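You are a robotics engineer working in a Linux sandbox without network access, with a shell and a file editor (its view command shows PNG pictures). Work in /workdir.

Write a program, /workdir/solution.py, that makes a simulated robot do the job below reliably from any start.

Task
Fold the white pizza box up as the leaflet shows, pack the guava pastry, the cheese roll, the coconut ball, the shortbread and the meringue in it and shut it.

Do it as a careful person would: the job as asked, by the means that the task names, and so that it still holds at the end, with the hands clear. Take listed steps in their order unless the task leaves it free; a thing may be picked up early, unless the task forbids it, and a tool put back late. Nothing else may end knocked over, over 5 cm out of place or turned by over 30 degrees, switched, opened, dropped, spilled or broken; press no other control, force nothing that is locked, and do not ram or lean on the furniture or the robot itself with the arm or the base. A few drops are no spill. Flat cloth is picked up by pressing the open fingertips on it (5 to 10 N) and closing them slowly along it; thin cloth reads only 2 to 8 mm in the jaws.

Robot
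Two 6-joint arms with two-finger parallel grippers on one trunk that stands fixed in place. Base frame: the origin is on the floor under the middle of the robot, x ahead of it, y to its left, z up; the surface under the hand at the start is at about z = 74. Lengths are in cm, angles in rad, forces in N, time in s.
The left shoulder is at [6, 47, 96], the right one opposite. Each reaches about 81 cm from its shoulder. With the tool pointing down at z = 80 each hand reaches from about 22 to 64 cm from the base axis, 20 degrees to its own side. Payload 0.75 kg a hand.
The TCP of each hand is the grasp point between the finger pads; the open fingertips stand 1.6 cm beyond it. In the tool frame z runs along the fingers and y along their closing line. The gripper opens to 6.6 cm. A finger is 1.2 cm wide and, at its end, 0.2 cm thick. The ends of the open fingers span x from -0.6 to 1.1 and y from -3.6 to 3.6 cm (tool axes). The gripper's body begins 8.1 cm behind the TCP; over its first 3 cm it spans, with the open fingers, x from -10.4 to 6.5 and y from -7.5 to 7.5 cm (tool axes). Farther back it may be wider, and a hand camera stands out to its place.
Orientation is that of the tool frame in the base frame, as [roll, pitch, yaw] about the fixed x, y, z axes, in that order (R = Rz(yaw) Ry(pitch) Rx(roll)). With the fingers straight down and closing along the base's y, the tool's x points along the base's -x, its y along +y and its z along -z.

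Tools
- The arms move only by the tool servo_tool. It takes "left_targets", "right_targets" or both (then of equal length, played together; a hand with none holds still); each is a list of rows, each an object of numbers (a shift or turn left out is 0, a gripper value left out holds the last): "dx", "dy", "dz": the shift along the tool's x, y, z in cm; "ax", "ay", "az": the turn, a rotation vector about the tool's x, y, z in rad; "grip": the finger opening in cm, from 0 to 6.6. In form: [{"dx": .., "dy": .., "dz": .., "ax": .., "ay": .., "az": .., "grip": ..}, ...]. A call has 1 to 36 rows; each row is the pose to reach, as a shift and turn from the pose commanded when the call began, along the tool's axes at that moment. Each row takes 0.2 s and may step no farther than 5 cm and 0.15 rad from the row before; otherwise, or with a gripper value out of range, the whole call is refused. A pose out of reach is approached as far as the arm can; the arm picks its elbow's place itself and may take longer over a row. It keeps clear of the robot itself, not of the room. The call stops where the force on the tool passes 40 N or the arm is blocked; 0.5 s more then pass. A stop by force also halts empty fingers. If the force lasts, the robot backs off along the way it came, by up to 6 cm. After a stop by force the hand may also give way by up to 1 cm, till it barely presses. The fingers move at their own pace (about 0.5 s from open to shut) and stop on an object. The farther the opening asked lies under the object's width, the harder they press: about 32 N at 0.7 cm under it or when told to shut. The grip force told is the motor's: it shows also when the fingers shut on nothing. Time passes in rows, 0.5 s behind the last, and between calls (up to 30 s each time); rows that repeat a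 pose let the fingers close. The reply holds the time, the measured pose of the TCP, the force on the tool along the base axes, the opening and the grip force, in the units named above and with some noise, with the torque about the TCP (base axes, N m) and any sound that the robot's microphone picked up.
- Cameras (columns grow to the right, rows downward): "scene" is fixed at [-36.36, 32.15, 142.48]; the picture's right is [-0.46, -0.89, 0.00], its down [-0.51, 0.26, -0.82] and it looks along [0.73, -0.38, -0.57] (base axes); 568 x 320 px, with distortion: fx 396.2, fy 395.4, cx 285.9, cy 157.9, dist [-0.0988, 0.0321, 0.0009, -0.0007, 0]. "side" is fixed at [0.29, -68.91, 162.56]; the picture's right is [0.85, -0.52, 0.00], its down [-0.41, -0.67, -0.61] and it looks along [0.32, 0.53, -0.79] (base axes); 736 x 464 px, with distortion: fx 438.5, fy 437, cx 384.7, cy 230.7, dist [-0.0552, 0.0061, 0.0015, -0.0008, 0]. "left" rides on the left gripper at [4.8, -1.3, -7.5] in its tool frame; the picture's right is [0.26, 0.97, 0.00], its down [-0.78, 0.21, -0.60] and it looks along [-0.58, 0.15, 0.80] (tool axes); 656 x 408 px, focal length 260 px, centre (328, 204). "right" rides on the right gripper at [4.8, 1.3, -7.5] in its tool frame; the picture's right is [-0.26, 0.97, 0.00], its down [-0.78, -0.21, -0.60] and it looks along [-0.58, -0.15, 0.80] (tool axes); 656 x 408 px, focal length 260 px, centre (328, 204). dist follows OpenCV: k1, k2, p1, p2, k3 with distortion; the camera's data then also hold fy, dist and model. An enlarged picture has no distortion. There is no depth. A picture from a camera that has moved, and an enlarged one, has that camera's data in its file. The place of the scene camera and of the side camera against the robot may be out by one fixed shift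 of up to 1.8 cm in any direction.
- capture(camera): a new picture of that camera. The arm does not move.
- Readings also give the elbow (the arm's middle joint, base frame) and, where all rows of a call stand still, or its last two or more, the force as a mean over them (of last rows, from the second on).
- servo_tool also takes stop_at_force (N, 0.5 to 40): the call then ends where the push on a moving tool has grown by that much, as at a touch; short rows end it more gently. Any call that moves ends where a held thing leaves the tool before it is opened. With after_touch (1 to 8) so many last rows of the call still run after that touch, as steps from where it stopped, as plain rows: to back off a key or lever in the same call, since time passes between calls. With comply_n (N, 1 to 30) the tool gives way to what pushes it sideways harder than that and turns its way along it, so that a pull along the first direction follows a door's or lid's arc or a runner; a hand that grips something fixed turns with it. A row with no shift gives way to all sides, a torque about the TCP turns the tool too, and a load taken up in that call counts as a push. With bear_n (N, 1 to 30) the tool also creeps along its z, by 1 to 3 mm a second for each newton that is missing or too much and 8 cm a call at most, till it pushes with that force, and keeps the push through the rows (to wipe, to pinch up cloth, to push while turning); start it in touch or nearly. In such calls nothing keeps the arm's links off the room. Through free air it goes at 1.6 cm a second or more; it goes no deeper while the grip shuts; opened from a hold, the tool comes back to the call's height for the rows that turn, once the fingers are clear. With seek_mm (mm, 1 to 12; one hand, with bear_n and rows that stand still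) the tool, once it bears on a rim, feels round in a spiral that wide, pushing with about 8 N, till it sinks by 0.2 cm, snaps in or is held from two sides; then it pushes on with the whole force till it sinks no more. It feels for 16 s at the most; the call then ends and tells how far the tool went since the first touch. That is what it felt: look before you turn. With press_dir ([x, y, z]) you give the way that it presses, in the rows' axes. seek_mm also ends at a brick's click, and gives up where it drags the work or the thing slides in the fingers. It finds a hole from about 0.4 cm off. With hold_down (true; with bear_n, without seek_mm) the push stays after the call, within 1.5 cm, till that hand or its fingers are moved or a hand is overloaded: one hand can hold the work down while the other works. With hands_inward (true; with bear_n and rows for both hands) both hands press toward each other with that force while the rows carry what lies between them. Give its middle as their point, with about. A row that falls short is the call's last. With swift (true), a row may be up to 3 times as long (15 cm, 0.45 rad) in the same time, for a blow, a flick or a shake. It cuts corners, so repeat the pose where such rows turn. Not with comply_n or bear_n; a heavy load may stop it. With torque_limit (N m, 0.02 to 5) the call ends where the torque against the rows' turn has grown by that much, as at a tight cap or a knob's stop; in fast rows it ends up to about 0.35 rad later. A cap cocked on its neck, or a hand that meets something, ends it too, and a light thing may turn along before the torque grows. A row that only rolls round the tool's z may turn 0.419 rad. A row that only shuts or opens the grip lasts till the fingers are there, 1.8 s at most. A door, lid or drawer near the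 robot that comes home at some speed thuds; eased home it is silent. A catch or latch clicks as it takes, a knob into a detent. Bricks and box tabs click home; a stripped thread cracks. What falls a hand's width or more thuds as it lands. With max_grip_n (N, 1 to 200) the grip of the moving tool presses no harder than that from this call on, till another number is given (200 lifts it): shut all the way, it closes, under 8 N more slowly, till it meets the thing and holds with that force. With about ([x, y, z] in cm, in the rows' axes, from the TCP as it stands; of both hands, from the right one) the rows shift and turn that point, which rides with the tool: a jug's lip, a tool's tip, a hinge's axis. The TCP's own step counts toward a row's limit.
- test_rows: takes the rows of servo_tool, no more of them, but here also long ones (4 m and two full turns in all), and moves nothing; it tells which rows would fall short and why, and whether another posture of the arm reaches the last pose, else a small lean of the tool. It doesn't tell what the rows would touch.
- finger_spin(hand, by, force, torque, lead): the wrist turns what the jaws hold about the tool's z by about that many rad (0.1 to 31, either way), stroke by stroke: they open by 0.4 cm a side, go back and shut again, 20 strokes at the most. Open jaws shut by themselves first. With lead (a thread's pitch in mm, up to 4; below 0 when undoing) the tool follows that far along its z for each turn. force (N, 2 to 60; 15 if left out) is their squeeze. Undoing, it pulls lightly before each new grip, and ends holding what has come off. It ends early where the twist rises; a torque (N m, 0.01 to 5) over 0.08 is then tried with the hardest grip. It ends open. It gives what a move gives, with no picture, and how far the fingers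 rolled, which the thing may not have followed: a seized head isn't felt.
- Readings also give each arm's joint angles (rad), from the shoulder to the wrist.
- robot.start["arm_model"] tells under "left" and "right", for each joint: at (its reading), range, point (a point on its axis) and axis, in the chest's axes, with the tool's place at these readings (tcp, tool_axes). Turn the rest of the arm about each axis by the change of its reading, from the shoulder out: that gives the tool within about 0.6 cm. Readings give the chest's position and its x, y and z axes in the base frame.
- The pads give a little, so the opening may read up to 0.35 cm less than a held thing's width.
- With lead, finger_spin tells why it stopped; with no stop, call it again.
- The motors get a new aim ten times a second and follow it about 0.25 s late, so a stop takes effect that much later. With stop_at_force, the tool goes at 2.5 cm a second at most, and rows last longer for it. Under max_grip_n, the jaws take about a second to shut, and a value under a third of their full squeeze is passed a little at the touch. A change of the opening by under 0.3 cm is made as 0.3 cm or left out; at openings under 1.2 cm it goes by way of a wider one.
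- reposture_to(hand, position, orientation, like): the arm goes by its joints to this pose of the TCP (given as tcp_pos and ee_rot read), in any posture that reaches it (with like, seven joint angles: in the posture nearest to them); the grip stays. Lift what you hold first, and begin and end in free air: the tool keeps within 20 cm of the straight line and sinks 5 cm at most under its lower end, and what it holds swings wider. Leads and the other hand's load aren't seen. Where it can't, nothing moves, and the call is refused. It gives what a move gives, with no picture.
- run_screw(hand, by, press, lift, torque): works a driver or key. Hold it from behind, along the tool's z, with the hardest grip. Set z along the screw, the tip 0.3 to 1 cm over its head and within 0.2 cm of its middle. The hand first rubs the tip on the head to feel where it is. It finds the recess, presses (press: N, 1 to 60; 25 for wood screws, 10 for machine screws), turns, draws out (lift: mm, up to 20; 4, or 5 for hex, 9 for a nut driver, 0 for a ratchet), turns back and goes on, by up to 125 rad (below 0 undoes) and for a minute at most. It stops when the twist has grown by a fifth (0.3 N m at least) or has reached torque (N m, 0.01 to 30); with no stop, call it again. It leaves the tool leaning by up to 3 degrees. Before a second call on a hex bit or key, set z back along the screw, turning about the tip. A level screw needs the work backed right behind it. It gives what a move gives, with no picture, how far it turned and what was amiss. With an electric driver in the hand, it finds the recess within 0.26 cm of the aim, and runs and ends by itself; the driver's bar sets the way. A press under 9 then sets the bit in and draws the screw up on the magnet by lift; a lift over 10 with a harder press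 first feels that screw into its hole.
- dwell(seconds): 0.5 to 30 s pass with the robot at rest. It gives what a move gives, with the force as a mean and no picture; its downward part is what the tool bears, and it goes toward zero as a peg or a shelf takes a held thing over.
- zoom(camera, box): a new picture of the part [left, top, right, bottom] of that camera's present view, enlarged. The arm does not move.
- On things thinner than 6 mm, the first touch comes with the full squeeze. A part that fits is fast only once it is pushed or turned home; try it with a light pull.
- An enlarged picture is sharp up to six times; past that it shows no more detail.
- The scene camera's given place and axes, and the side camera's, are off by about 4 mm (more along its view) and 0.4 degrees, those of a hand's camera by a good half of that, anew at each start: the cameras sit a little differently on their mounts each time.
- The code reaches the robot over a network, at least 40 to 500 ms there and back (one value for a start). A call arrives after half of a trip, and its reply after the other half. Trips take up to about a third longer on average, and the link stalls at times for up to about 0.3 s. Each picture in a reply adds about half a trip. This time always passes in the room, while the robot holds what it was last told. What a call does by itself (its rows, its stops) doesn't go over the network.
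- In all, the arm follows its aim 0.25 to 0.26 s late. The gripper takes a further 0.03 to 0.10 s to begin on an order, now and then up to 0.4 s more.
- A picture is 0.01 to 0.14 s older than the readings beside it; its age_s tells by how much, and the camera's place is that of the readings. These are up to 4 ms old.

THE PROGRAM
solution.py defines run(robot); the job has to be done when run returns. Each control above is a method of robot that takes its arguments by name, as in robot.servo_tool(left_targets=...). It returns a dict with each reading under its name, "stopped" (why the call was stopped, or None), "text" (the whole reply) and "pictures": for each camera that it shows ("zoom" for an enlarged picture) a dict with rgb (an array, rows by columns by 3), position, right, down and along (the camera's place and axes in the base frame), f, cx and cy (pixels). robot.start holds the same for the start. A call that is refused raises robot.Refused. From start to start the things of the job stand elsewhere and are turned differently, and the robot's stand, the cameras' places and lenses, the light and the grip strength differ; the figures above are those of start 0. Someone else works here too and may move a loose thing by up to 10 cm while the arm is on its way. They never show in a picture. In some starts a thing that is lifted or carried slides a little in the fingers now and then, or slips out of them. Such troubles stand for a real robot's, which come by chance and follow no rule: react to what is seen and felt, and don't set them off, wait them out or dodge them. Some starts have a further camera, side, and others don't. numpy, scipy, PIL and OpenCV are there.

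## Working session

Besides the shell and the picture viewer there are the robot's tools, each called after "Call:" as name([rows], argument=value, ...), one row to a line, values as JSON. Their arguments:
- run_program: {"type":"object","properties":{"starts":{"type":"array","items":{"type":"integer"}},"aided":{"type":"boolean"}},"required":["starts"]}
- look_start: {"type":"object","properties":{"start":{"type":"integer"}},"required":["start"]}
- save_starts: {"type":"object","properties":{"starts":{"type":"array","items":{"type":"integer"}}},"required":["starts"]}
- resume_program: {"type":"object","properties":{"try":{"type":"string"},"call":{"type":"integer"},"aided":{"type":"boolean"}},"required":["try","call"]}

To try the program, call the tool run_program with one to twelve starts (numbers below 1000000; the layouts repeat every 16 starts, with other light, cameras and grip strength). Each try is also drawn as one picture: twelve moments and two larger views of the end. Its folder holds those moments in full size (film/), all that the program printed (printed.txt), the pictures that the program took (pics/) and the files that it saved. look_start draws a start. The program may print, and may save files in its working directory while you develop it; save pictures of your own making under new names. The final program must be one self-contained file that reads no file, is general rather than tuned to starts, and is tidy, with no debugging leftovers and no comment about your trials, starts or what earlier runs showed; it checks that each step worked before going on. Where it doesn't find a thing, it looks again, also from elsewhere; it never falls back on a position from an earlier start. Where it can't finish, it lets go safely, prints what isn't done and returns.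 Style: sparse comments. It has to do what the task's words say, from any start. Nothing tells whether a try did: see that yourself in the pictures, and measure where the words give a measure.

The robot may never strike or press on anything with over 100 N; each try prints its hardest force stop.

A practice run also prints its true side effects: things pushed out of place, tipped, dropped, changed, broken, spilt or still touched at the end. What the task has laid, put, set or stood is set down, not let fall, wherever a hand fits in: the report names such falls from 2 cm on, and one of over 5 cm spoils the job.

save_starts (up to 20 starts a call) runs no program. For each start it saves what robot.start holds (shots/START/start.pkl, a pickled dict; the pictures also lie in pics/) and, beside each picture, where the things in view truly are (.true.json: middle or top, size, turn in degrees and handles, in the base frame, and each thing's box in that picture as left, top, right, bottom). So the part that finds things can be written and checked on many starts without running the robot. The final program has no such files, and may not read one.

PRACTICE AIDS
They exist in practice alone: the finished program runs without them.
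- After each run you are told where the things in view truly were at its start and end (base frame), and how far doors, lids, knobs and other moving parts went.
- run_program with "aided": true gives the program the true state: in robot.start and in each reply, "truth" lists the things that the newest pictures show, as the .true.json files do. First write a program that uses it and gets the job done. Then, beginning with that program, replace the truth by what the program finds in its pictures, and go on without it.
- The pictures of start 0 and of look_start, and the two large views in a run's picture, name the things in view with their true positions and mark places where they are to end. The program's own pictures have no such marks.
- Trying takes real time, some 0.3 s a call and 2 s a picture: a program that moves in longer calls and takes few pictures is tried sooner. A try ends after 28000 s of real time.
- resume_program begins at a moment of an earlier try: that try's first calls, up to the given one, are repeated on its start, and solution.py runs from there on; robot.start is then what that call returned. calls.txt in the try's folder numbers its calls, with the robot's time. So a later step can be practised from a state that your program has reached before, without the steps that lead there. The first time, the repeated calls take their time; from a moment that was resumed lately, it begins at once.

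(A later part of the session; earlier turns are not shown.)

```bash
cd /workdir; cat dev/paint.py dev/rig.py
```

```text
from arm import *

NAMES = list(PANELS)


def cut_edges(name):
    """The sides of a panel's outline that are not creases, as pairs of ends."""
    a = np.array(PANELS[name][3])
    ends = np.stack([a, np.roll(a, -1, 0)], 1)
    creases = [v for n, v in PANELS.items() if v[0] and name in (n, v[0])]
    return ends[[all(abs((e - point) @ way).max() > 0.12 for _, point, way, _ in creases) for e in ends]]


CUTS = {name: cut_edges(name) for name in PANELS}


def in_front(P):
    """The part of a polygon that lies before the camera."""
    if P[:, 2].min() >= 1:
        return P
    out = []
    for a, b in zip(P, np.roll(P, -1, 0)):
        out += [a] * int(a[2] >= 1)
        if (a[2] >= 1) != (b[2] >= 1):
            out.append(a + (b - a) * (1 - a[2]) / (b[2] - a[2]))
    return np.array(out).reshape(-1, 3)


class Canvas:
    """The box as a camera would see it: 2k + 1 where the face of panel k shows, 2k + 2 on its cut edges."""

    def __init__(self, view):
        self.K, self.back = view.K, np.linalg.inv(view.K)
        self.label, self.near = (np.zeros((view.h, view.w), kind) for kind in (np.uint8, np.float32))
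        self.normals = np.zeros((2 * len(PANELS) + 1, 3))

    def copy(self):
        new = copy.copy(self)
        new.label, new.near, new.normals = self.label.copy(), self.near.copy(), self.normals.copy()
        return new

    def add(self, pose, folds, names=NAMES):
        F, to_eye = panel_frames(folds), inv(pose)
        for name in names:
            self.panel(name, to_eye @ F[name])
        return self

    def panel(self, name, T):
        k = 2 * NAMES.index(name) + 1
        eye = -T[:3, 3] @ T[:3, :3]
        half = T[:3, 2] * np.copysign(THICK / 2, eye[2])
        flat = np.array(PANELS[name][3]) @ T[:3, :2].T + T[:3, 3]
        solid = np.vstack([in_front(flat + half), in_front(flat - half)])
        self.normals[k] = half / (THICK / 2)
        if len(solid) < 3:
            return
        uv = (solid / solid[:, 2:]) @ self.K[:2].T
        low = np.maximum(np.floor(uv.min(0)), 0).astype(int)
        high = np.minimum(np.ceil(uv.max(0)) + 1, self.label.shape[::-1]).astype(int)
        if (high <= low).any():
            return
        patch = np.zeros((high - low)[::-1], np.uint8)
        cv2.fillConvexPoly(patch, cv2.convexHull(np.round(8 * (uv - low)).astype(np.int32)), k, shift=3)
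        for a, b in CUTS[name]:
            if (b - a)[0] * (eye[1] - a[1]) < (b - a)[1] * (eye[0] - a[0]):
                A, B = np.array([a, b]) @ T[:3, :2].T + T[:3, 3]
                P = in_front(np.array([A + half, B + half, B - half, A - half]))
                if len(P):
                    cv2.fillConvexPoly(patch, np.round(8 * ((P / P[:, 2:]) @ self.K[:2].T - low)).astype(np.int32), k + 1, shift=3)
        nearest, farthest = 1 / solid[:, 2].min(), 1 / solid[:, 2].max()
        near = np.full(patch.shape, nearest, np.float32)
        if abs(eye[2]) > 0.3:
            a, b, c = half @ self.back / (half @ (T[:3, 3] + half))
            near = np.add.outer(np.float32(b * np.arange(low[1], high[1]) + c), np.float32(a * np.arange(low[0], high[0])))
            np.clip(near, farthest, nearest, out=near)
        box = np.s_[low[1]:high[1], low[0]:high[0]]
        shows = (patch > 0) & (near > self.near[box])
        np.copyto(self.label[box], patch, where=shows)
        np.copyto(self.near[box], near, where=shows)


def balanced(view, blur=1.0):
    """The picture scaled so that the white card reads 1 in each colour."""
    rgb = cv2.GaussianBlur(view.rgb.astype(np.float32), (0, 0), blur)
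    low = rgb.min(2)
    bright = (low > np.percentile(low, 90)) & (low < 250)
    return rgb / np.maximum(np.median(rgb[bright], 0) if bright.sum() > 500 else np.full(3, 255, np.float32), 60)


def ramp(x, low, high):
    return np.clip((x - low) / (high - low), 0, 1)


class Evidence:
    """What a picture says for and against a painted box, by its colours and its sharp edges."""

    def __init__(self, view):
        self.shape = view.hidden.shape
        rgb = balanced(view, 0.8)
        r, g, b = np.moveaxis(rgb, 2, 0)
        shown = 1 - np.float32(view.hidden)
        lit = ramp(rgb.max(2), 0.1, 0.25)
        teal, brown = ramp((g - r) / (g + 0.05), 0.08, 0.2), ramp((r - b) / (r + 0.05), 0.15, 0.3)
        card = ramp(rgb.min(2), 0.25, 0.4) * (1 - teal) * (1 - brown)
        self.face = np.float32(shown * (0.3 * card - lit * np.maximum(teal, 0.5 * brown)))
        self.cut = np.float32(shown * lit * (2 * brown - teal))
        dx, dy = (np.int16(cv2.Sobel(np.log(r + 0.15), cv2.CV_32F, *k) * 350) for k in ((1, 0), (0, 1)))
        beside = cv2.dilate(card, np.ones((5, 5), np.uint8)) * shown
        edge = np.float32((cv2.Canny(dx, dy, 45, 70, L2gradient=True) > 0) * ramp(np.hypot(dx, dy, dtype=float), 45, 200) * beside)
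        self.spots = np.flatnonzero(edge > 0.05)
        self.weights = edge.ravel()[self.spots]
        self.shown = np.float32(shown * cv2.dilate(lit, np.ones((3, 3), np.uint8)))
        self.lack = self.shown * (1 - np.minimum(1, 2.5 * spread(edge)))

    def weigh(self, canvas):
        """A score, the share of the painted edges that the picture bears out, and the panels that it doesn't."""
        label, n = canvas.label, canvas.normals
        sharp = 0.25 * ramp(1 - n @ n.T, 0.1, 0.7)
        sharp[::2] = sharp[:, ::2] = 0.5
        sharp[0, 1::2] = sharp[1::2, 0] = 1
        sharp[0, ::2] = sharp[::2, 0] = 0.25
        border = np.zeros(self.shape, np.uint8)
        border[:-1, :-1] = (label[:-1, :-1] != label[1:, :-1]) | (label[:-1, :-1] != label[:-1, 1:])
        at, flat = np.flatnonzero(border.view(bool)), label.ravel()
        pair = np.array([flat[at], np.where(flat[at + 1] != flat[at], flat[at + 1], flat[at + self.shape[1]])])
        lack, due = (sharp[pair[0], pair[1]] * m.ravel()[at] for m in (self.lack, self.shown))
        met = np.minimum(1, spread(np.float32(border)).ravel()[self.spots])
        faces = label & 1
        area = cv2.sumElems(cv2.copyTo(self.face, faces))[0] + cv2.sumElems(cv2.copyTo(self.cut, label * (1 - faces)))[0]
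        score = self.weights @ (met - 0.5 * (1 - met) * faces.ravel()[self.spots]) - lack.sum() + 0.1 * area
        excess = np.bincount((pair.ravel() + 1) // 2, np.tile(lack - 0.35 * due, 2), len(NAMES) + 1)[2:]
        return score, 1 - lack.sum() / max(1.0, due.sum()), [NAMES[i + 1] for i in np.argsort(-excess) if excess[i] > 12]


def spread(edges):
    return cv2.GaussianBlur(edges, (7, 7), 1.5) * 3.8
from paint import *
import time

FOLDS = [n for n in PANELS if n != 'base']
CAL = {'right': slice(0, 15), 'left': slice(15, 30)}
BOX, FOLD = slice(30, 33), slice(33, 33 + len(FOLDS))


def sample(img, uv):
    uv = uv.astype(np.float32)
    return cv2.remap(img, uv[..., 0], uv[..., 1], cv2.INTER_LINEAR, borderMode=cv2.BORDER_REPLICATE)


def finger_edges(opening):
    rows = []
    a, b = np.array([0.8, opening / 2 + 0.015, 1.6]), np.array([-0.21, opening / 2 + 0.015, 1.6])
    for s in (1, -1):
        for p, d, u in ((a, b - a, np.linspace(0.25, 0.75, 6)),
                        (b, [-1.747, 0.471, -5], np.linspace(0.08, 0.85, 14)),
                        (a + [0, 0.15, 0], [0.989, 2.234, -5], np.linspace(0.08, 0.6, 12))):
            rows.append(np.c_[p + np.outer(u, d), np.tile(d, (len(u), 1))] * [1, s, 1, 1, s, 1])
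    return np.vstack(rows)


def finger_mask(view, mount, opening, loaded=False):
    mask = np.zeros((view.h, view.w), np.uint8)
    if loaded:
        uv = view.project(mount, [(x, y * opening / 2, z) for x in (-3, 3.6) for y in (-1, 1) for z in (-0.8, 2)])
        cv2.fillConvexPoly(mask, cv2.convexHull(uv.astype(np.int32)), 1)
    for s in (1, -1):
        pts = [(x, s * (opening / 2 + y), z) for z, xs, ys in
               ((1.6, (-0.21, 0.8), (0, 0.2)), (-3.0, (-1.85, 1.75), (0.4, 2.3)),
                (-5.0, (-2.7, 2.5), (0.6, 3.1)), (-7.5, (-2.7, 2.0), (0.6, 3.1)))
               for x in xs for y in ys]
        uv = np.clip(view.project(mount, pts), -3000, 3000)
        cv2.fillConvexPoly(mask, cv2.convexHull(uv.astype(np.int32)), 1)
    return cv2.dilate(mask, np.ones((7, 7), np.uint8))


class Edges:
    """Edge strengths of a picture along given normals."""

    def __init__(self, view):
        rgb = cv2.GaussianBlur(view.rgb.astype(np.float32), (0, 0), 0.7)
        white = rgb.min(2)
        top = np.percentile(white, 98)
        self.view = view
        self.white = (white / top).astype(np.float32)
        dark = (rgb.max(2) < 0.3 * top).astype(np.uint8)
        dark = cv2.morphologyEx(dark, cv2.MORPH_OPEN, np.ones((7, 7), np.uint8))
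        self.hidden = np.float32(view.hidden | cv2.dilate(dark, np.ones((3, 3), np.uint8)))

    def profile(self, uv, n, kind, reach):
        s = np.arange(-reach - 2, reach + 2.01, 0.5)
        pts = uv[:, None] + s[None, :, None] * n[:, None]
        w = sample(self.white, pts)
        inner, outer = w[:, 2:-6], w[:, 6:-2]
        g = (inner - outer) / np.maximum(np.maximum(inner, outer), 0.4)
        g = np.where(kind[:, None] == 0, g, abs(g) * 2)
        seen = (sample(self.hidden, pts[:, 4:-4]) < 0.1) & self.view.inside(pts[:, 4:-4])
        return s[4:-4], np.where(seen & (w[:, :-8] > 0.3), np.minimum(g, 0.35) + 0.05 * g, 0)

    def match(self, uv, n, kind, reach):
        s, g = self.profile(uv, n, kind, reach)
        k = np.clip((g * np.exp(-0.5 * (s / reach) ** 2)).argmax(1), 1, len(s) - 2)
        r = np.arange(len(k))
        wide = sample(self.white, uv[:, None] + (s[k][:, None] + np.arange(-2.5, 2.6, 0.5))[..., None] * n[:, None])
        slope = wide[:, :-1] - wide[:, 1:]
        slope = np.maximum(slope * np.sign(slope[:, 3:7].sum(1))[:, None], 0) ** 2 + 1e-9
        off = s[k] + slope @ np.arange(-2.25, 2.3, 0.5) / slope.sum(1)
        return off, g[r, k] > 0.08


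class Rig:
    def __init__(self, robot):
        self.robot = robot
        self.arms = {s: Arm(s, robot.start) for s in CAL}
        self.x = np.zeros(FOLD.stop)
        arm = [0.02, 0.01, 0.01, 0.06, 0.06, 0.06] + [0.2] * 3 + [0.004] * 3
        self.P = np.diag(np.square(arm + [0.01, 0.01, 0.3] + arm + [1.0, 1.0, 0.3] + [1.5, 1.5, 0.05] + [0.1] * len(FOLDS)))
        self.reply = robot.start
        self.load = None
        self.clicks = 0
        self.mounted = set()

    def box(self, x=None):
        bx, by, turn = (self.x if x is None else x)[BOX]
        return frame(rv([0, 0, turn]), [bx, by, TABLE])

    @property
    def folds(self):
        return dict(zip(FOLDS, self.x[FOLD]))

    def expect(self, name, angle, spread):
        i = FOLD.start + FOLDS.index(name)
        self.x[i] = angle
        self.P[i, :] = self.P[:, i] = 0
        self.P[i, i] = spread ** 2

    def loosen(self, shift, turn):
        self.P[BOX, BOX] += np.diag([shift, shift, turn]) ** 2

    def store(self, x, P):
        self.x, self.P = x, (P + P.T) / 2
        for s, arm in self.arms.items():
            arm.cal = x[CAL[s]]

    def eye(self, view, x):
        return inv(self.box(x)) @ self.arms[view.side].camera(x[CAL[view.side]], view.q)

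    def shot(self, side):
        view, arm = View(self.robot.capture(camera=side)['pictures'][side]), self.arms[side]
        if side not in self.mounted and arm.opening > 6 and self.fit_mount(side, view):
            self.mounted.add(side)
        return self.label(side, view)

    def label(self, side, view):
        arm = self.arms[side]
        view.side, view.q = side, arm.q.copy()
        view.hidden = finger_mask(view, nudge(MOUNT[side], arm.cal[6:12]), arm.opening, self.load == side)
        view.edges, view.evidence = Edges(view), Evidence(view)
        return view

    def fit_mount(self, side, view):
        arm, part = self.arms[side], slice(CAL[side].start + 6, CAL[side].start + 12)
        E = finger_edges(arm.opening)
        value = cv2.GaussianBlur(view.rgb.astype(np.float32).max(2), (0, 0), 0.6)
        d, prior = self.x[part].copy(), np.linalg.inv(self.P[part, part])
        for reach in (16, 8, 4, 3):
            def pixels(d, pts=E[:, :3]):
                return view.project(nudge(MOUNT[side], d), pts)
            uv = pixels(d)
            t = pixels(d, E[:, :3] + 0.01 * E[:, 3:]) - uv
            n = np.c_[t[:, 1], -t[:, 0]] / np.linalg.norm(t, axis=1)[:, None]
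            core = np.repeat(pixels(d, [[0, s * (arm.opening / 2 + 0.5), -1] for s in (1, -1)]), len(E) // 2, 0)
            n *= np.sign(((uv - core) * n).sum(1))[:, None]
            s = np.arange(-reach - 1, reach + 1.01, 0.25)
            p = sample(value, uv[:, None] + s[None, :, None] * n[:, None])
            g = np.where(p[:, :-8] < 110, p[:, 8:] - p[:, :-8], 0)
            ok = (g.max(1) > 30) & view.inside(uv)
            target = uv + s[4:-4][g.argmax(1)][:, None] * n
            for _ in range(3):
                e = ((pixels(d) - target) * n).sum(1)
                J = np.stack([((pixels(d + h) - pixels(d)) * n).sum(1) / 1e-4 for h in 1e-4 * np.eye(6)], 1)
                scale = max(0.6, reach / 5)
                w = ok / (scale ** 2 + e ** 2) * 0.3
                H = J.T @ (J * w[:, None]) + prior
                d = d - np.linalg.solve(H, J.T @ (w * e) + prior @ (d - self.x[part]))
        if (ok & (abs(e) < 1)).sum() < 30:
            return False
        self.x[part] = d
        self.P[part, part] = np.linalg.inv(H) + np.diag([0.03] * 3 + [0.0] * 3) ** 2
        self.store(self.x, self.P)
        return True

    def fit(self, views, guess, P, reaches):
        """Fit the box to pictures, from a guess; gives the new state, its covariance and how well it matches."""
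        k, eyes = 6 * len(views), [self.eye(v, self.x) for v in views]
        m = k + len(FOLDS)

        def offsets(x):
            return np.concatenate([gap(e, self.eye(v, x)) for e, v in zip(eyes, views)])

        def unpack(y, i):
            return nudge(eyes[i], y[6 * i:6 * i + 6]), dict(zip(FOLDS, guess[FOLD] + y[k:]))

        G = np.zeros((m, len(self.x)))
        G[k:, FOLD] = np.eye(len(FOLDS))
        for i in np.r_[CAL[views[0].side], BOX]:
            G[:k, i] = offsets(self.x + 1e-5 * (np.arange(len(self.x)) == i)) / 1e-5
        S = G @ P @ G.T + np.diag(([0.04] * 3 + [0.0015] * 3) * len(views) + [0.3] * len(FOLDS)) ** 2
        prior, y = np.linalg.inv(S), np.r_[offsets(guess), np.zeros(len(FOLDS))]
        free = [j for j in range(k, m) if S[j, j] > 0.5]

        def measure(i, view, reach):
            index, local, uv, n, kind = visible_edges(view, *unpack(y, i))
            if len(index) < 10:
                return np.zeros((0, m + 2))
            off, found = view.edges.match(uv, n, kind, reach)

            def misfit(y):
                pose, folds = unpack(y, i)
                return ((view.project(pose, place_samples(panel_frames(folds), index, local)) - uv) * n).sum(1) - off

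            e, J = misfit(y), np.zeros((len(uv), m))
            for j in [*range(6 * i, 6 * i + 6), *free]:
                J[:, j] = (misfit(y + 1e-4 * np.eye(m)[j]) - e) / 1e-4
            return np.c_[e, found * np.where(kind == 0, 0.3, 0.15), J]

        for reach in reaches:
            rows = np.vstack([measure(i, view, reach) for i, view in enumerate(views)])
            if not len(rows):
                return None
            e, trust, J = rows[:, 0], rows[:, 1], rows[:, 2:]
            scale, step = max(0.7, reach / 4), np.zeros(m)
            for _ in range(5):
                w = trust / (1 + ((e + J @ step) / scale) ** 2) ** 2 / scale ** 2
                H = J.T @ (J * w[:, None]) + prior
                step = -np.linalg.solve(H, J.T @ (w * e) + prior @ y)
            y, e = y + step, e + J @ step
        gain, surprise, folds = P @ G.T @ prior, y @ prior @ y, unpack(y, 0)[1]
        poses = [unpack(y, i)[0] for i in range(len(views))]
        scores, shares, missing = zip(*(v.evidence.weigh(Canvas(v).add(pose, folds)) for v, pose in zip(views, poses)))
        return dict(x=np.r_[self.x[:FOLD.start], guess[FOLD]] + gain @ y, P=P - gain @ (S - np.linalg.inv(H)) @ gain.T, before=P,
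                    score=sum(scores) - 3 * surprise, share=min(shares), missing=sum(missing, []), surprise=surprise,
                    count=((trust > 0) & (abs(e) < 1.5)).sum(), poses=poses, folds=folds)

    def plan(self, arm, path, speed=2.5, spin=0.11):
        """Rows of joint angles, opening and push through (pose, opening[, push]) points."""
        rows, q, last, grip, push = [], arm.aim, arm.pose(arm.aim), arm.grip, arm.push
        for T, opening, *more in path:
            d = gap(last, T)
            load = more[0] if more else np.zeros(6)
            opening = grip if opening is None else opening
            n = max(1, int(np.ceil(max(np.linalg.norm(d[:3]) / speed, np.linalg.norm(d[3:]) / spin,
                                       np.linalg.norm((load - push)[:3]) / 7) - 0.01)))
            u0 = 0.0
            for end in np.arange(1, n + 1) / n:
                while u0 < end:
                    u = end
                    ahead, miss = arm.solve(nudge(last, d * u), q)
                    parts = np.ceil(abs(ahead - q).max() / (1.6 * spin))
                    if parts > 1:
                        u = u0 + (end - u0) / parts
                        ahead, miss = arm.solve(nudge(last, d * u), q)
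                    if miss > 0.1 or not arm.allows(ahead) or len(rows) > 400:
                        raise OutOfReach(f'{arm.side} hand: {T[:3, 3].round(1)}')
                    q, u0 = ahead, u
                    rows.append((q, grip + (opening - grip) * u, push + (load - push) * u))
            last, grip, push = T, opening, load
        return rows

    def send(self, plans, **options):
        """Play joint rows, leading each joint by its friction band and by the push wanted."""
        total = max(len(p) for p in plans.values())
        for first in range(0, total, 34):
            targets, last = {}, {}
            for side, rows in plans.items():
                arm, out, before = self.arms[side], [], np.eye(4)
                for k in range(first, min(first + 34, total)):
                    q, grip, push = rows[min(k, len(rows) - 1)]
                    lead = arm.lead(q, push)
                    arm.way = np.clip(arm.way + (q + lead - arm.aim - arm.led) / np.radians(0.15), -1, 1)
                    T = arm.chain(q + lead + arm.bias + arm.band * arm.way)[0]
                    arm.aim, arm.grip, arm.push, arm.led = q, grip, push, lead
                    d = gap(np.eye(4), inv(arm.sent) @ T)
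                    step = gap(before, frame(rv(d[3:]), d[:3]))
                    step /= max(1.0, np.linalg.norm(step[:3]) / 4.9, np.linalg.norm(step[3:]) / 0.147)
                    before = nudge(before, step)
                    d, T = gap(np.eye(4), before), arm.sent @ before
                    out.append(dict(zip(('dx', 'dy', 'dz', 'ax', 'ay', 'az', 'grip'),
                                        map(float, [*d, np.clip(grip, 0, 6.6)]))))
                targets[side + '_targets'], last[side] = out + out[-1:], T
            self.reply = self.robot.servo_tool(**targets, **options)
            self.clicks += self.reply['text'].count('click')
            for side, arm in self.arms.items():
                arm.read(self.reply)
                arm.sent = last.get(side, arm.sent)
            if self.reply['stopped'] or 'out of reach' in self.reply['text']:
                for side in plans:
                    self.arms[side].settle()
                return False
        return True

    def move(self, side, path, speed=2.5, spin=0.11, **options):
        return self.send({side: self.plan(self.arms[side], path, speed, spin)}, **options)

    def route(self, side, poses, opening=None, straight=True):
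        """Straight lines or the joints' own arcs through free air, the wrist turning within its range."""
        arm = self.arms[side]
        path, q = [], arm.aim
        for T in poses:
            goal = arm.posture(T)
            if goal is None:
                raise OutOfReach(f'{side} hand: {T[:3, 3].round(1)}')
            p0 = arm.pose(q)[:3, 3]
            n = int(abs(goal - q)[3:].max() / 0.5 if straight else abs(goal - q).max() / 0.1) + 1
            for u in np.arange(1, n + 1) / n:
                P = arm.pose(q + u * (goal - q))
                path.append((frame(P[:3, :3], p0 + u * (T[:3, 3] - p0)) if straight else P, opening))
            q = goal
        return path

    def travel(self, side, poses, opening=None, speed=3.8):
        arm = self.arms[side]
        try:
            rows = self.plan(arm, self.route(side, poses, opening), speed, 0.125)
        except OutOfReach:
            rows = self.plan(arm, self.route(side, poses, opening, False), speed, 0.125)
        ok = self.send({side: rows})
        if ok:
            self.learn(side)
        return ok

    def learn(self, side):
        """In free air, what is left between aim and reading is the servo's own error."""
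        arm = self.arms[side]
        for j in range(6):
            h = np.array([1.0, arm.way[j]])
            P = arm.doubt[j] + np.diag(np.radians([0.08, 0.02]) ** 2)
            gain = P @ h / (h @ P @ h + np.radians(0.12) ** 2)
            arm.bias[j], arm.band[j] = [arm.bias[j], arm.band[j]] + gain * (arm.aim[j] - arm.q[j])
            arm.doubt[j] = P - np.outer(gain, h @ P)
        arm.band = np.clip(arm.band, 0.001, 0.02)

    def error(self, side):
        arm = self.arms[side]
        return gap(arm.pose(arm.aim), arm.pose())


class OutOfReach(Exception):
    pass
```

```bash
cd /workdir; cat dev/scene.py dev/hands.py dev/job.py
```

```text
from rig import *

CELL = 0.5
GRID = np.stack(np.meshgrid(np.arange(5, 90, CELL), np.arange(-100, 60, CELL), indexing='ij'), -1)


def cells(P):
    ij = np.clip(((P[..., :2] - GRID[0, 0]) / CELL).round().astype(int), 0, np.array(GRID.shape[:2]) - 1)
    return ij[..., 0], ij[..., 1]


def surfaces(view):
    """Masks of white card and of the bare teal table."""
    r, g, b = np.moveaxis(balanced(view), 2, 0)
    low, high = np.minimum(np.minimum(r, g), b), np.maximum(np.maximum(r, g), b)
    return (low > 0.55) & (low > 0.82 * high), (g > 0.17) & (r < 0.89 * g) & (b < 1.16 * g) & (b > 0.75 * g)


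def on_table(view, pose, masks, z=TABLE):
    """Picture masks laid out on the table's grid."""
    P = np.dstack([GRID, np.full(GRID.shape[:2], z)])
    uv = view.project(pose, P)
    seen = view.inside(uv) & ((P - pose[:3, 3]) @ pose[:3, 2] > 3)
    return [seen & (sample(m.astype(np.float32), uv) > 0.5) for m in masks]


def locate(rig, view, folds, turns):
    """Best place and turn for the box's outline in one picture."""
    pose, box = rig.box() @ rig.eye(view, rig.x), rig.box()
    white, _ = surfaces(view)
    free = view.hidden == 0
    white, free = on_table(view, pose, [white & free, free])
    vote = np.pad(np.where(white, 1.0, -1.0) * free, 100).astype(np.float32)
    F, eye, best = panel_frames(folds), pose[:3, 3], (-np.inf,)
    for turn in turns:
        shape = np.zeros((201, 201), np.uint8)
        for name, (_, _, _, poly) in PANELS.items():
            P = apply(box @ frame(rv(UP * turn)) @ F[name], np.c_[poly, np.zeros(len(poly))])
            P = eye + (P - eye) * ((eye[2] - TABLE) / np.maximum(eye[2] - P[:, 2:], 3))
            cv2.fillPoly(shape, [np.round((P - box[:3, 3])[:, 1::-1] / CELL + 100).astype(np.int32)], 1)
        outer, inner = (cv2.morphologyEx(shape, op, np.ones((7, 7), np.uint8)) for op in (cv2.MORPH_DILATE, cv2.MORPH_ERODE))
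        weight = (0.3 * shape + 2.0 * shape - inner - outer).astype(np.float32)
        score = cv2.matchTemplate(vote, weight, cv2.TM_CCORR) * (GRID[..., 0] < 60)
        i = np.unravel_index(score.argmax(), score.shape)
        best = max(best, (score[i] * CELL ** 2, *GRID[i], rig.x[BOX][2] + turn))
    return np.array(best[1:])
from scene import *

WIDE = 6.6
PLATFORM = (18.6, 92.5)
STEEP = 2.8
BODY = np.array([(x, y, z) for x, y in ((-4.0, 7.5), (-4.0, -7.5), (3.0, 7.5), (3.0, -7.5), (6.0, 2.5), (6.0, -2.5))
                 for z in (-9.7, -12.7)] + [(x, y, -20.0) for x in (-3.5, 3.5) for y in (-3.5, 3.5)]
                + [(-10.7, y, z) for y in (-2.4, 2.4) for z in (-11.5, -16.0)])
FLANKS = np.vstack([BODY] + [(x, s * y, z) for x in (-2, 2) for s in (1, -1) for y, z in ((5.0, -3.5), (6.3, -6.6))])


def shell(*spans):
    P = np.stack(np.meshgrid(*(np.linspace(a, b, int((b - a) / 1.2) + 2) for a, b in spans)), -1).reshape(-1, 3)
    return P[((P == P.min(0)) | (P == P.max(0))).any(1)]


HULL = np.vstack([shell((-4.3, 2.7), (-7.5, 7.5), (-12.7, -9.7)), shell((3.4, 6.2), (-2.7, 2.7), (-11.5, -8.7)),
                  shell((-10.7, -4.3), (-2.4, 2.4), (-16.2, -11.4)), shell((-3.8, 3.8), (-3.5, 3.5), (-25, -12.7))])
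FINGER = np.array([(x * (0.5 - 0.28 * z), y * (0.2 - 0.44 * z) - (1 - y) * 0.094 * z, z) for z in np.arange(-9, 0.1, 1.0)
                   for x in (-1, -0.5, 0, 0.5, 1) for y in (0, 0.5, 1)]).clip([-2.6, 0, -10], [2.1, 3, 0])


def fingers(opening, beyond=0.0):
    P = FINGER[FINGER[:, 2] <= -beyond] + [0, opening / 2, 0]
    return np.vstack([P, P * [1, -1, 1]])


def leeway(folds, T, opening, beyond=3.0):
    """Room between the box or the table and a hand posed in the box's frame; the fingers' ends don't count."""
    P = apply(T, np.vstack([HULL, fingers(opening, beyond)]))
    room = [P[:len(HULL), 2].min() - 2.5]
    for name, F in list(panel_frames(folds).items())[1:]:
        n, d = PRISMS[name]
        room.append((apply(inv(F), P) @ n.T - d).max(1).min() - 0.4)
    return min(room)


class Unfinished(Exception):
    pass


def upright(yaw=0.0, lean=0.0, toward=90.0):
    """Hand pointing down, turned by yaw; its top leans toward a compass direction (degrees)."""
    way = np.array([np.cos(np.radians(toward)), np.sin(np.radians(toward)), 0])
    return rv(np.cross(UP, way) * np.radians(lean)) @ rv(UP * np.radians(yaw)) @ DOWN


PARK = {'right': frame(upright(0), (30, -48, 102)), 'left': frame(upright(-50), (31, 27, 100))}


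def raised(T, by):
    return frame(p=by * UP) @ T


def box_at(place):
    return frame(rv(UP * place[2]), [*place[:2], TABLE])


def off_platform(T):
    P = apply(T, BODY)
    return bool(((P[:, 0] > PLATFORM[0]) | (P[:, 2] > PLATFORM[1])).all())


class Hands(Rig):
    """Moving about over the table and keeping track of the box."""

    def __init__(self, robot):
        super().__init__(robot)
        self.shots = []
        self.learnt = set()
        self.fixed = {n for n in FOLDS if 'ear' not in n}
        self.tall = np.zeros(GRID.shape[:2])

    def note(self, tag, side='right'):
        pass

    def reaches(self, side, T):
        P = apply(T, FLANKS)
        tall = self.tall[cells(P)]
        return off_platform(T) and ((tall == 0) | (P[:, 2] - TABLE > tall)).all() and self.arms[side].posture(T) is not None

    def above(self, side, T, by):
        """A pose raised by this much, or as far as the arm reaches."""
        return next((P for P in (raised(T, k) for k in np.arange(by, 0, -1.5))
                     if self.arms[side].slack(P) > 1 and self.arms[side].posture(P) is not None), T)

    def hop(self, side, T, opening=None, height=8.0):
        """Go to a pose by way of a height that clears the box's walls."""
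        arm = self.arms[side]
        now = arm.pose(arm.aim)
        far = np.linalg.norm(gap(now, T) * [1, 1, 0, 4, 4, 4]) > 1.5
        before, after = ([self.above(side, P, TABLE + height - P[2, 3])] if far and P[2, 3] < TABLE + height - 1.2 else [] for P in (now, T))
        for _ in range(3):
            if self.travel(side, before + after + [T], opening):
                return
            self.move(side, [(self.above(side, arm.pose(arm.aim), 4), None)])
            before = []
        raise Unfinished(f'the {side} hand is blocked')

    def park(self, side):
        self.hop(side, PARK[side], WIDE, 20)

    def use(self, side):
        """Get the other hand out of the way."""
        other = 'left' if side == 'right' else 'right'
        if np.linalg.norm(self.arms[other].pose()[:3, 3] - PARK[other][:3, 3]) > 5:
            self.park(other)

    def rivals(self, guesses=({},), places=None):
        """States to fit from: each set of changed folds at each place of the box."""
        out = []
        for guess in guesses:
            for place in [self.x[BOX]] if places is None else places:
                x, P = self.x.copy(), self.P.copy()
                x[BOX.stop - len(place):BOX.stop] = place
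                for name, angle in guess.items():
                    i = FOLD.start + FOLDS.index(name)
                    P[i, :] = P[:, i] = 0
                    x[i], P[i, i] = angle, 36
                out.append((x, P))
        return out

    def contest(self, views, states, reaches):
        return max(filter(None, (self.fit(views, *s, reaches) for s in states)), key=lambda f: f['score'], default=None)

    def scan(self, views, best, name):
        """Try one fold at every angle. Gives the better fit, and whether the pictures tell that fold."""
        angles, moving, totals = np.arange(-28 if 'ear' in name else -4, 101, 4), family(name), 0
        for view, pose in zip(views, best['poses']):
            still = Canvas(view).add(pose, best['folds'], [n for n in PANELS if n not in moving])
            totals += np.array([view.evidence.weigh(still.copy().add(pose, {**best['folds'], name: a}, moving))[0]
                                for a in (best['folds'][name], *angles)])
        if totals.max() > totals[0] + 15:
            i, x, P = FOLD.start + FOLDS.index(name), best['x'].copy(), best['before'].copy()
            x[i], P[i, :], P[:, i] = angles[totals[1:].argmax()], 0, 0
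            P[i, i] = 9
            best = max(best, self.fit(views, x, P, (6, 4, 3)) or best, key=lambda f: f['score'])
        return best, totals[1:][abs(angles - best['folds'][name]) > 13].max() < totals.max() - 15

    def best_fit(self, views, states, tested=(), least=30):
        """Keep the best fit if it is good and tells the tested folds; panels that aren't found are tried at other folds."""
        best, told = self.contest(views, states, (24, 16, 10, 6, 4, 3)), True
        if best and best['count'] > least and best['share'] > 0.4:
            for name in tested:
                best, clear = self.scan(views, best, name)
                told &= clear
            for name in dict.fromkeys(n for m in best['missing'][:2] for n in (m, PANELS[m][0])):
                if name not in {'base', *self.fixed, *tested} and set(family(name)) & set(best['missing']):
                    best = self.scan(views, best, name)[0]
        self.seen = (views[-1], best)
        if best and told and best['count'] > least and best['share'] > (0.55 if self.load else 0.7) and best['surprise'] < 30:
            self.store(best['x'], best['P'])
            return True
        return False

    def fix(self, folds):
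        for name, angle in folds.items():
            self.expect(name, angle, 0.5)
        self.fixed |= set(folds)

    def search(self, views, guesses=({},), tested=(), turn=45, moved=True):
        """Find the box anywhere in a picture."""
        x, P, likely = self.x.copy(), self.P.copy(), guesses[len(guesses) // 2]
        place = locate(self, views[0], {**self.folds, **likely}, np.radians(np.arange(-turn, turn + 1, 3)))
        steps = [(0, 0, 0), (2, 0, 0.08), (-2, 0, -0.08), (0, 3, -0.08), (0, -3, 0.08), (2, -3, -0.12), (-2, 3, 0.12)]
        if moved:
            self.x[BOX] = place
            self.P[BOX, :] = self.P[:, BOX] = 0
            self.loosen(3, 0.1)
        rough = self.contest(views[:1], self.rivals([likely], place + steps), (40, 24, 16, 10, 6, 4, 3))
        if rough and self.best_fit(views, self.rivals(guesses, [rough['x'][:BOX.stop]]), tested, 80):
            return True
        self.store(x, P)
        return False

    def overview(self, guesses=({},)):
        """Look for the box from high up, from several places if need be."""
        if self.arms['left'].pose()[1, 3] < 12 and self.arms['left'].opening > 6:
            self.park('left')
        for x, y, yaw in ((30, -28, 0), (36, -18, 0), (32, -42, 0), (38, -30, 90), (26, -15, 0)):
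            self.hop('right', frame(upright(yaw), (x, y, TABLE + 29)), WIDE, 29)
            if self.search([self.shot('right')], guesses):
                return
        raise Unfinished('the box is not to be seen')

    def glance(self, views, guesses=({},), drift=1.0, tested=()):
        """Update the box's place from pictures; guesses are rival sets of changed folds."""
        self.loosen(drift, 0.03 * drift)
        self.P[FOLD, FOLD] += np.diag([2.0 * (abs(a) > 2 and n not in self.fixed) for n, a in self.folds.items()])
        places = [np.r_[apply(self.box(), step)[:2], self.x[BOX][2]] for step in ((2, 0, 0), (-2, 0, 0), (0, 2, 0), (0, -2, 0))]
        return (self.best_fit(views, self.rivals(guesses), tested) or self.best_fit(views, self.rivals(guesses, places), tested)
                or self.search(views, guesses, tested, 21))

    def see(self, guesses=({},), drift=1.0):
        if self.glance([self.shot('right')], guesses, drift):
            return True
        self.overview(guesses)
        return False

    def stand_over(self, side, pose_of, opening=WIDE, height=8.0):
        """Go to a pose given in terms of the box, until a look confirms its place."""
        for attempt in range(5):
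            T = pose_of()
            self.hop(side, T, opening, height)
            close = self.see(side)
            if np.linalg.norm(gap(T, pose_of())[:3]) < 1.5 and (close or attempt):
                return None if close else self.hop(side, pose_of(), opening, height)
        raise Unfinished('the box does not stay in its place')

    def survey(self):
        """Find the box, learn the right arm's errors on it and map the free part of the table."""
        self.x[BOX] = 38, -25, 0
        self.overview()
        middle = np.array([np.clip(self.x[BOX][0], 36, 41), np.clip(self.x[BOX][1], -32, -22), TABLE])
        for offset, yaw, lean, toward in (((0, -8, 22), 0, 15, 180), ((2, -14, 17), 90, 0, 0), ((-6, 2, 11), 90, 25, -20),
                                          ((4, 14, 16), -90, 15, 150), ((-2, 6, 10), 0, 0, 0)):
            self.hop('right', frame(upright(yaw, lean, toward), middle + offset), WIDE)
            if self.see(drift=0.02):
                self.shots.append((self.seen[0], self.arms['right'].q.copy()))
            self.note('survey')
        self.map_table()

    def map_table(self):
        arm = self.arms['right']
        mount = nudge(MOUNT['right'], arm.cal[6:12])
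        free = np.zeros(GRID.shape[:2], np.uint8)
        for view, q in self.shots:
            free |= on_table(view, arm.tool(q) @ mount, [surfaces(view)[1] & ~finger_mask(view, mount, WIDE).astype(bool)])[0]
        self.shots = []
        rows = free[:, (GRID[0, :, 1] > -70) & (GRID[0, :, 1] < 0)].sum(1) > 12
        self.table_edge = GRID[rows.argmax(), 0, 0]
        free[GRID[..., 0] < self.table_edge + 2] = 1
        for poly in self.outline(self.x[BOX]):
            cv2.fillPoly(free, [np.round((poly - GRID[0, 0])[:, ::-1] / CELL).astype(np.int32)], 1)
        free = cv2.morphologyEx(free, cv2.MORPH_CLOSE, np.ones((5, 5), np.uint8))
        count, label, stats, _ = cv2.connectedComponentsWithStats(1 - free)
        blocked = (stats[:, cv2.CC_STAT_AREA] * CELL ** 2 > 120)[label] & (label > 0)
        self.room = cv2.distanceTransform((~blocked).astype(np.uint8), cv2.DIST_L2, 5) * CELL
        P = apply(inv(self.box()), np.dstack([GRID, self.room]))
        leaflet = cv2.dilate((blocked & (P[..., 0] > 15) & (P[..., 1] < 21) & (GRID[..., 1] > -70)).astype(np.uint8), np.ones((3, 3), np.uint8))
        self.tall = np.minimum(cv2.distanceTransform(leaflet, cv2.DIST_L2, 5) * CELL * STEEP, 28)

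    def outline(self, place):
        F, B = panel_frames(self.folds), box_at(place)
        return [apply(B @ F[n], np.c_[v[3], np.zeros(len(v[3]))])[:, :2] for n, v in PANELS.items()]

    def clearance(self, places):
        """Free table round the parts of the box that lie low, at each of these places."""
        P = place_samples(panel_frames(self.folds), S_PANEL, S_POINT)
        P = P[P[:, 2] < 1.5][::3]
        c, s = np.cos(places[:, 2:]), np.sin(places[:, 2:])
        return self.room[cells(places[:, None, :2] + np.dstack([c * P[:, 0] - s * P[:, 1], s * P[:, 0] + c * P[:, 1]]))].min(1)

    def let_go(self, side='right', opening=WIDE, by=6.5):
        arm = self.arms[side]
        T = arm.pose(arm.aim)
        self.move(side, [(T, opening), (raised(T, 0.5), opening), (raised(T, by), opening)])
        self.learn(side)

    def back_off(self, side, by, opening=None):
        """Draw a hand back along its fingers, as far as the arm allows."""
        arm = self.arms[side]
        T = arm.pose(arm.aim)
        way = [P for P in (T @ frame(p=[0, 0, -k]) for k in np.arange(0, by + 0.1, 1.0)) if arm.posture(P) is not None]
        if way:
            self.move(side, [(way[0], opening), (way[-1], opening)])

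    def make_room(self, want, suits, margin=2.5):
        """Unless the hands reach all that they need to, bring the box to the nearest free place where they do."""
        def fits(place):
            return suits(box_at(place))

        for _ in range(4):
            if fits(self.x[BOX]):
                return True
            turns = np.radians([-8, -4, 0, 4, 8]) if max(self.folds['side+'], self.folds['side-']) > 55 else self.x[BOX][2:]
            steps = np.stack(np.meshgrid(np.arange(-7, 7.1, 0.5), np.arange(-12, 12.1, 1.5), turns), -1).reshape(-1, 3)
            places = steps + [*want, 0]
            room = self.clearance(places)
            cost = np.linalg.norm(steps * [1, 0.4, 12], axis=1) + 2.5 * np.maximum(0, margin - room)
            order = [i for i in cost.argsort() if room[i] > 0.4 and places[i, 0] > self.table_edge + 7][:400]
            place = next((p for p in places[order] if fits(p) and fits(p - [0.5, 0, 0]) and fits(p + [0.5, -0.7, 0])), None)
            if place is None:
                return False
            self.shift_box(place)
        return fits(self.x[BOX])

    def handle(self, names, place):
        """A raised side, and a pose on it, by which the box can be taken to a place."""
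        holds = [(n, frame(upright(90), (11.15 if n == 'side+' else -11.15, y, 2.3))) for n in names for y in (-3, 4) if self.folds[n] > 55]
        return next(((n, H) for n, H in holds if all(self.reaches('right', raised(B @ H, k)) for B in (self.box(), box_at(place)) for k in (0, 5.5))), None)

    def carry_box(self, name, hold, place):
        """Pinch a side, which also sets it upright, and take the box to a place."""
        above = frame(p=(np.sign(hold[0, 3]) * 3 * np.cos(np.radians(self.folds[name])), 0, 5.5)) @ hold
        self.stand_over('right', lambda: self.box() @ above)
        A, B = self.box() @ hold, self.box() @ hold if place is None else box_at(place) @ hold
        self.move('right', [(raised(self.box() @ above, -4), WIDE), (A, 4), (A, 2), (A, 1), (A, 0), (A, 0), (raised(A, 0.15), 0)], 2, max_grip_n=200)
        self.move('right', [(raised(B, 0.15), 0)], 1.5, 0.06)
        self.move('right', [(B, 1), (B, 2.5), (B, 4), (raised(B, 5.5), WIDE)])
        self.learn('right')
        self.x[BOX] = self.x[BOX] if place is None else place
        self.note('carried box')
        self.see('right', [{} if name in self.fixed else {name: max(self.folds[name], 81)}], 1.3)

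    def shift_box(self, place):
        """Carry the box by a raised side, or drag it under the fingertips while it is flat."""
        handle = self.handle(('side+', 'side-'), place)
        if handle:
            return self.carry_box(*handle, place)
        place = np.r_[place[:2], self.x[BOX][2]]
        H = frame(upright(0), (3, 0, THICK))
        self.stand_over('right', lambda: raised(self.box() @ H, 7))
        A, B = self.box() @ H, box_at(place) @ H
        way = (B - A)[:3, 3] / (np.linalg.norm((B - A)[:3, 3]) + 1e-6)
        down = np.r_[-12 * UP, 0, 0, 0]
        pull = down + np.r_[5 * way, 0, 0, 0]
        self.move('right', [(raised(A, 0.5), WIDE), (A, WIDE, down), (A, WIDE, pull), (B, WIDE, pull), (B, WIDE, down)], 1.5)
        self.let_go()
        self.x[BOX] = place
        self.note('dragged')
        self.see(drift=1.3)
from pack import *


class Job(Packer):
    def fold_sides(self):
        for name in ('side+', 'side-'):
            self.crease(name, 78, 147)

    def fold_ears(self):
        for name in ('fear+', 'bear+', 'bear-', 'fear-'):
            self.tuck_ear(name)

    def fold_front(self):
        self.crease('top', 73)
        if self.folds['inner'] > self.folds['top']:
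            self.crease('top', 80)
        self.crease('front', 33)

    def fold_lid(self):
        for name in ('wing-', 'wing+', 'flap'):
            self.crease(name, 83)
        for name in ('bear+', 'bear-'):
            self.press_ear(name)

    def retreat(self):
        """Put down what is held, and bring both hands up and away from the box."""
        if self.load:
            self.put_back()
        for side in ('left', 'right'):
            if self.arms[side].pose()[2, 3] < TABLE + 9:
                self.back_off(side, 7, WIDE if side == 'right' else None)
            self.park(side)

    def work(self):
        """Do the steps in turn, each again after a fresh look if it fails. Gives what is not done."""
        steps = [('finding the box', self.survey), ('folding the sides up', self.fold_sides),
                 ('folding the ears in', self.fold_ears), ('raising the front wall', self.fold_front),
                 ('rolling the front wall in', self.roll_in), ('creasing the wings and the flap', self.fold_lid),
                 ('raising the lid', self.raise_lid), ('packing the pastries', self.pack), ('shutting the lid', self.shut_lid)]
        troubles = (Unfinished, OutOfReach, self.robot.Refused)
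        failures = 0
        while steps and failures < 3:
            try:
                if failures:
                    self.retreat()
                    self.overview()
                steps[0][1]()
                self.note('DONE ' + steps[0][0])
                steps, failures = steps[1:], 0
            except troubles as trouble:
                print(f'{steps[0][0]}: {trouble}')
                self.note(f'TROUBLE {steps[0][0]}: {trouble!r}')
                failures += 1
        try:
            self.retreat()
        except troubles as trouble:
            print(f'clearing the hands: {trouble}')
        return [name for name, _ in steps]


def run(robot):
    left = Job(robot).work()
    print('Not done: ' + ', '.join(left) if left else 'The box is folded, packed and shut.')
```

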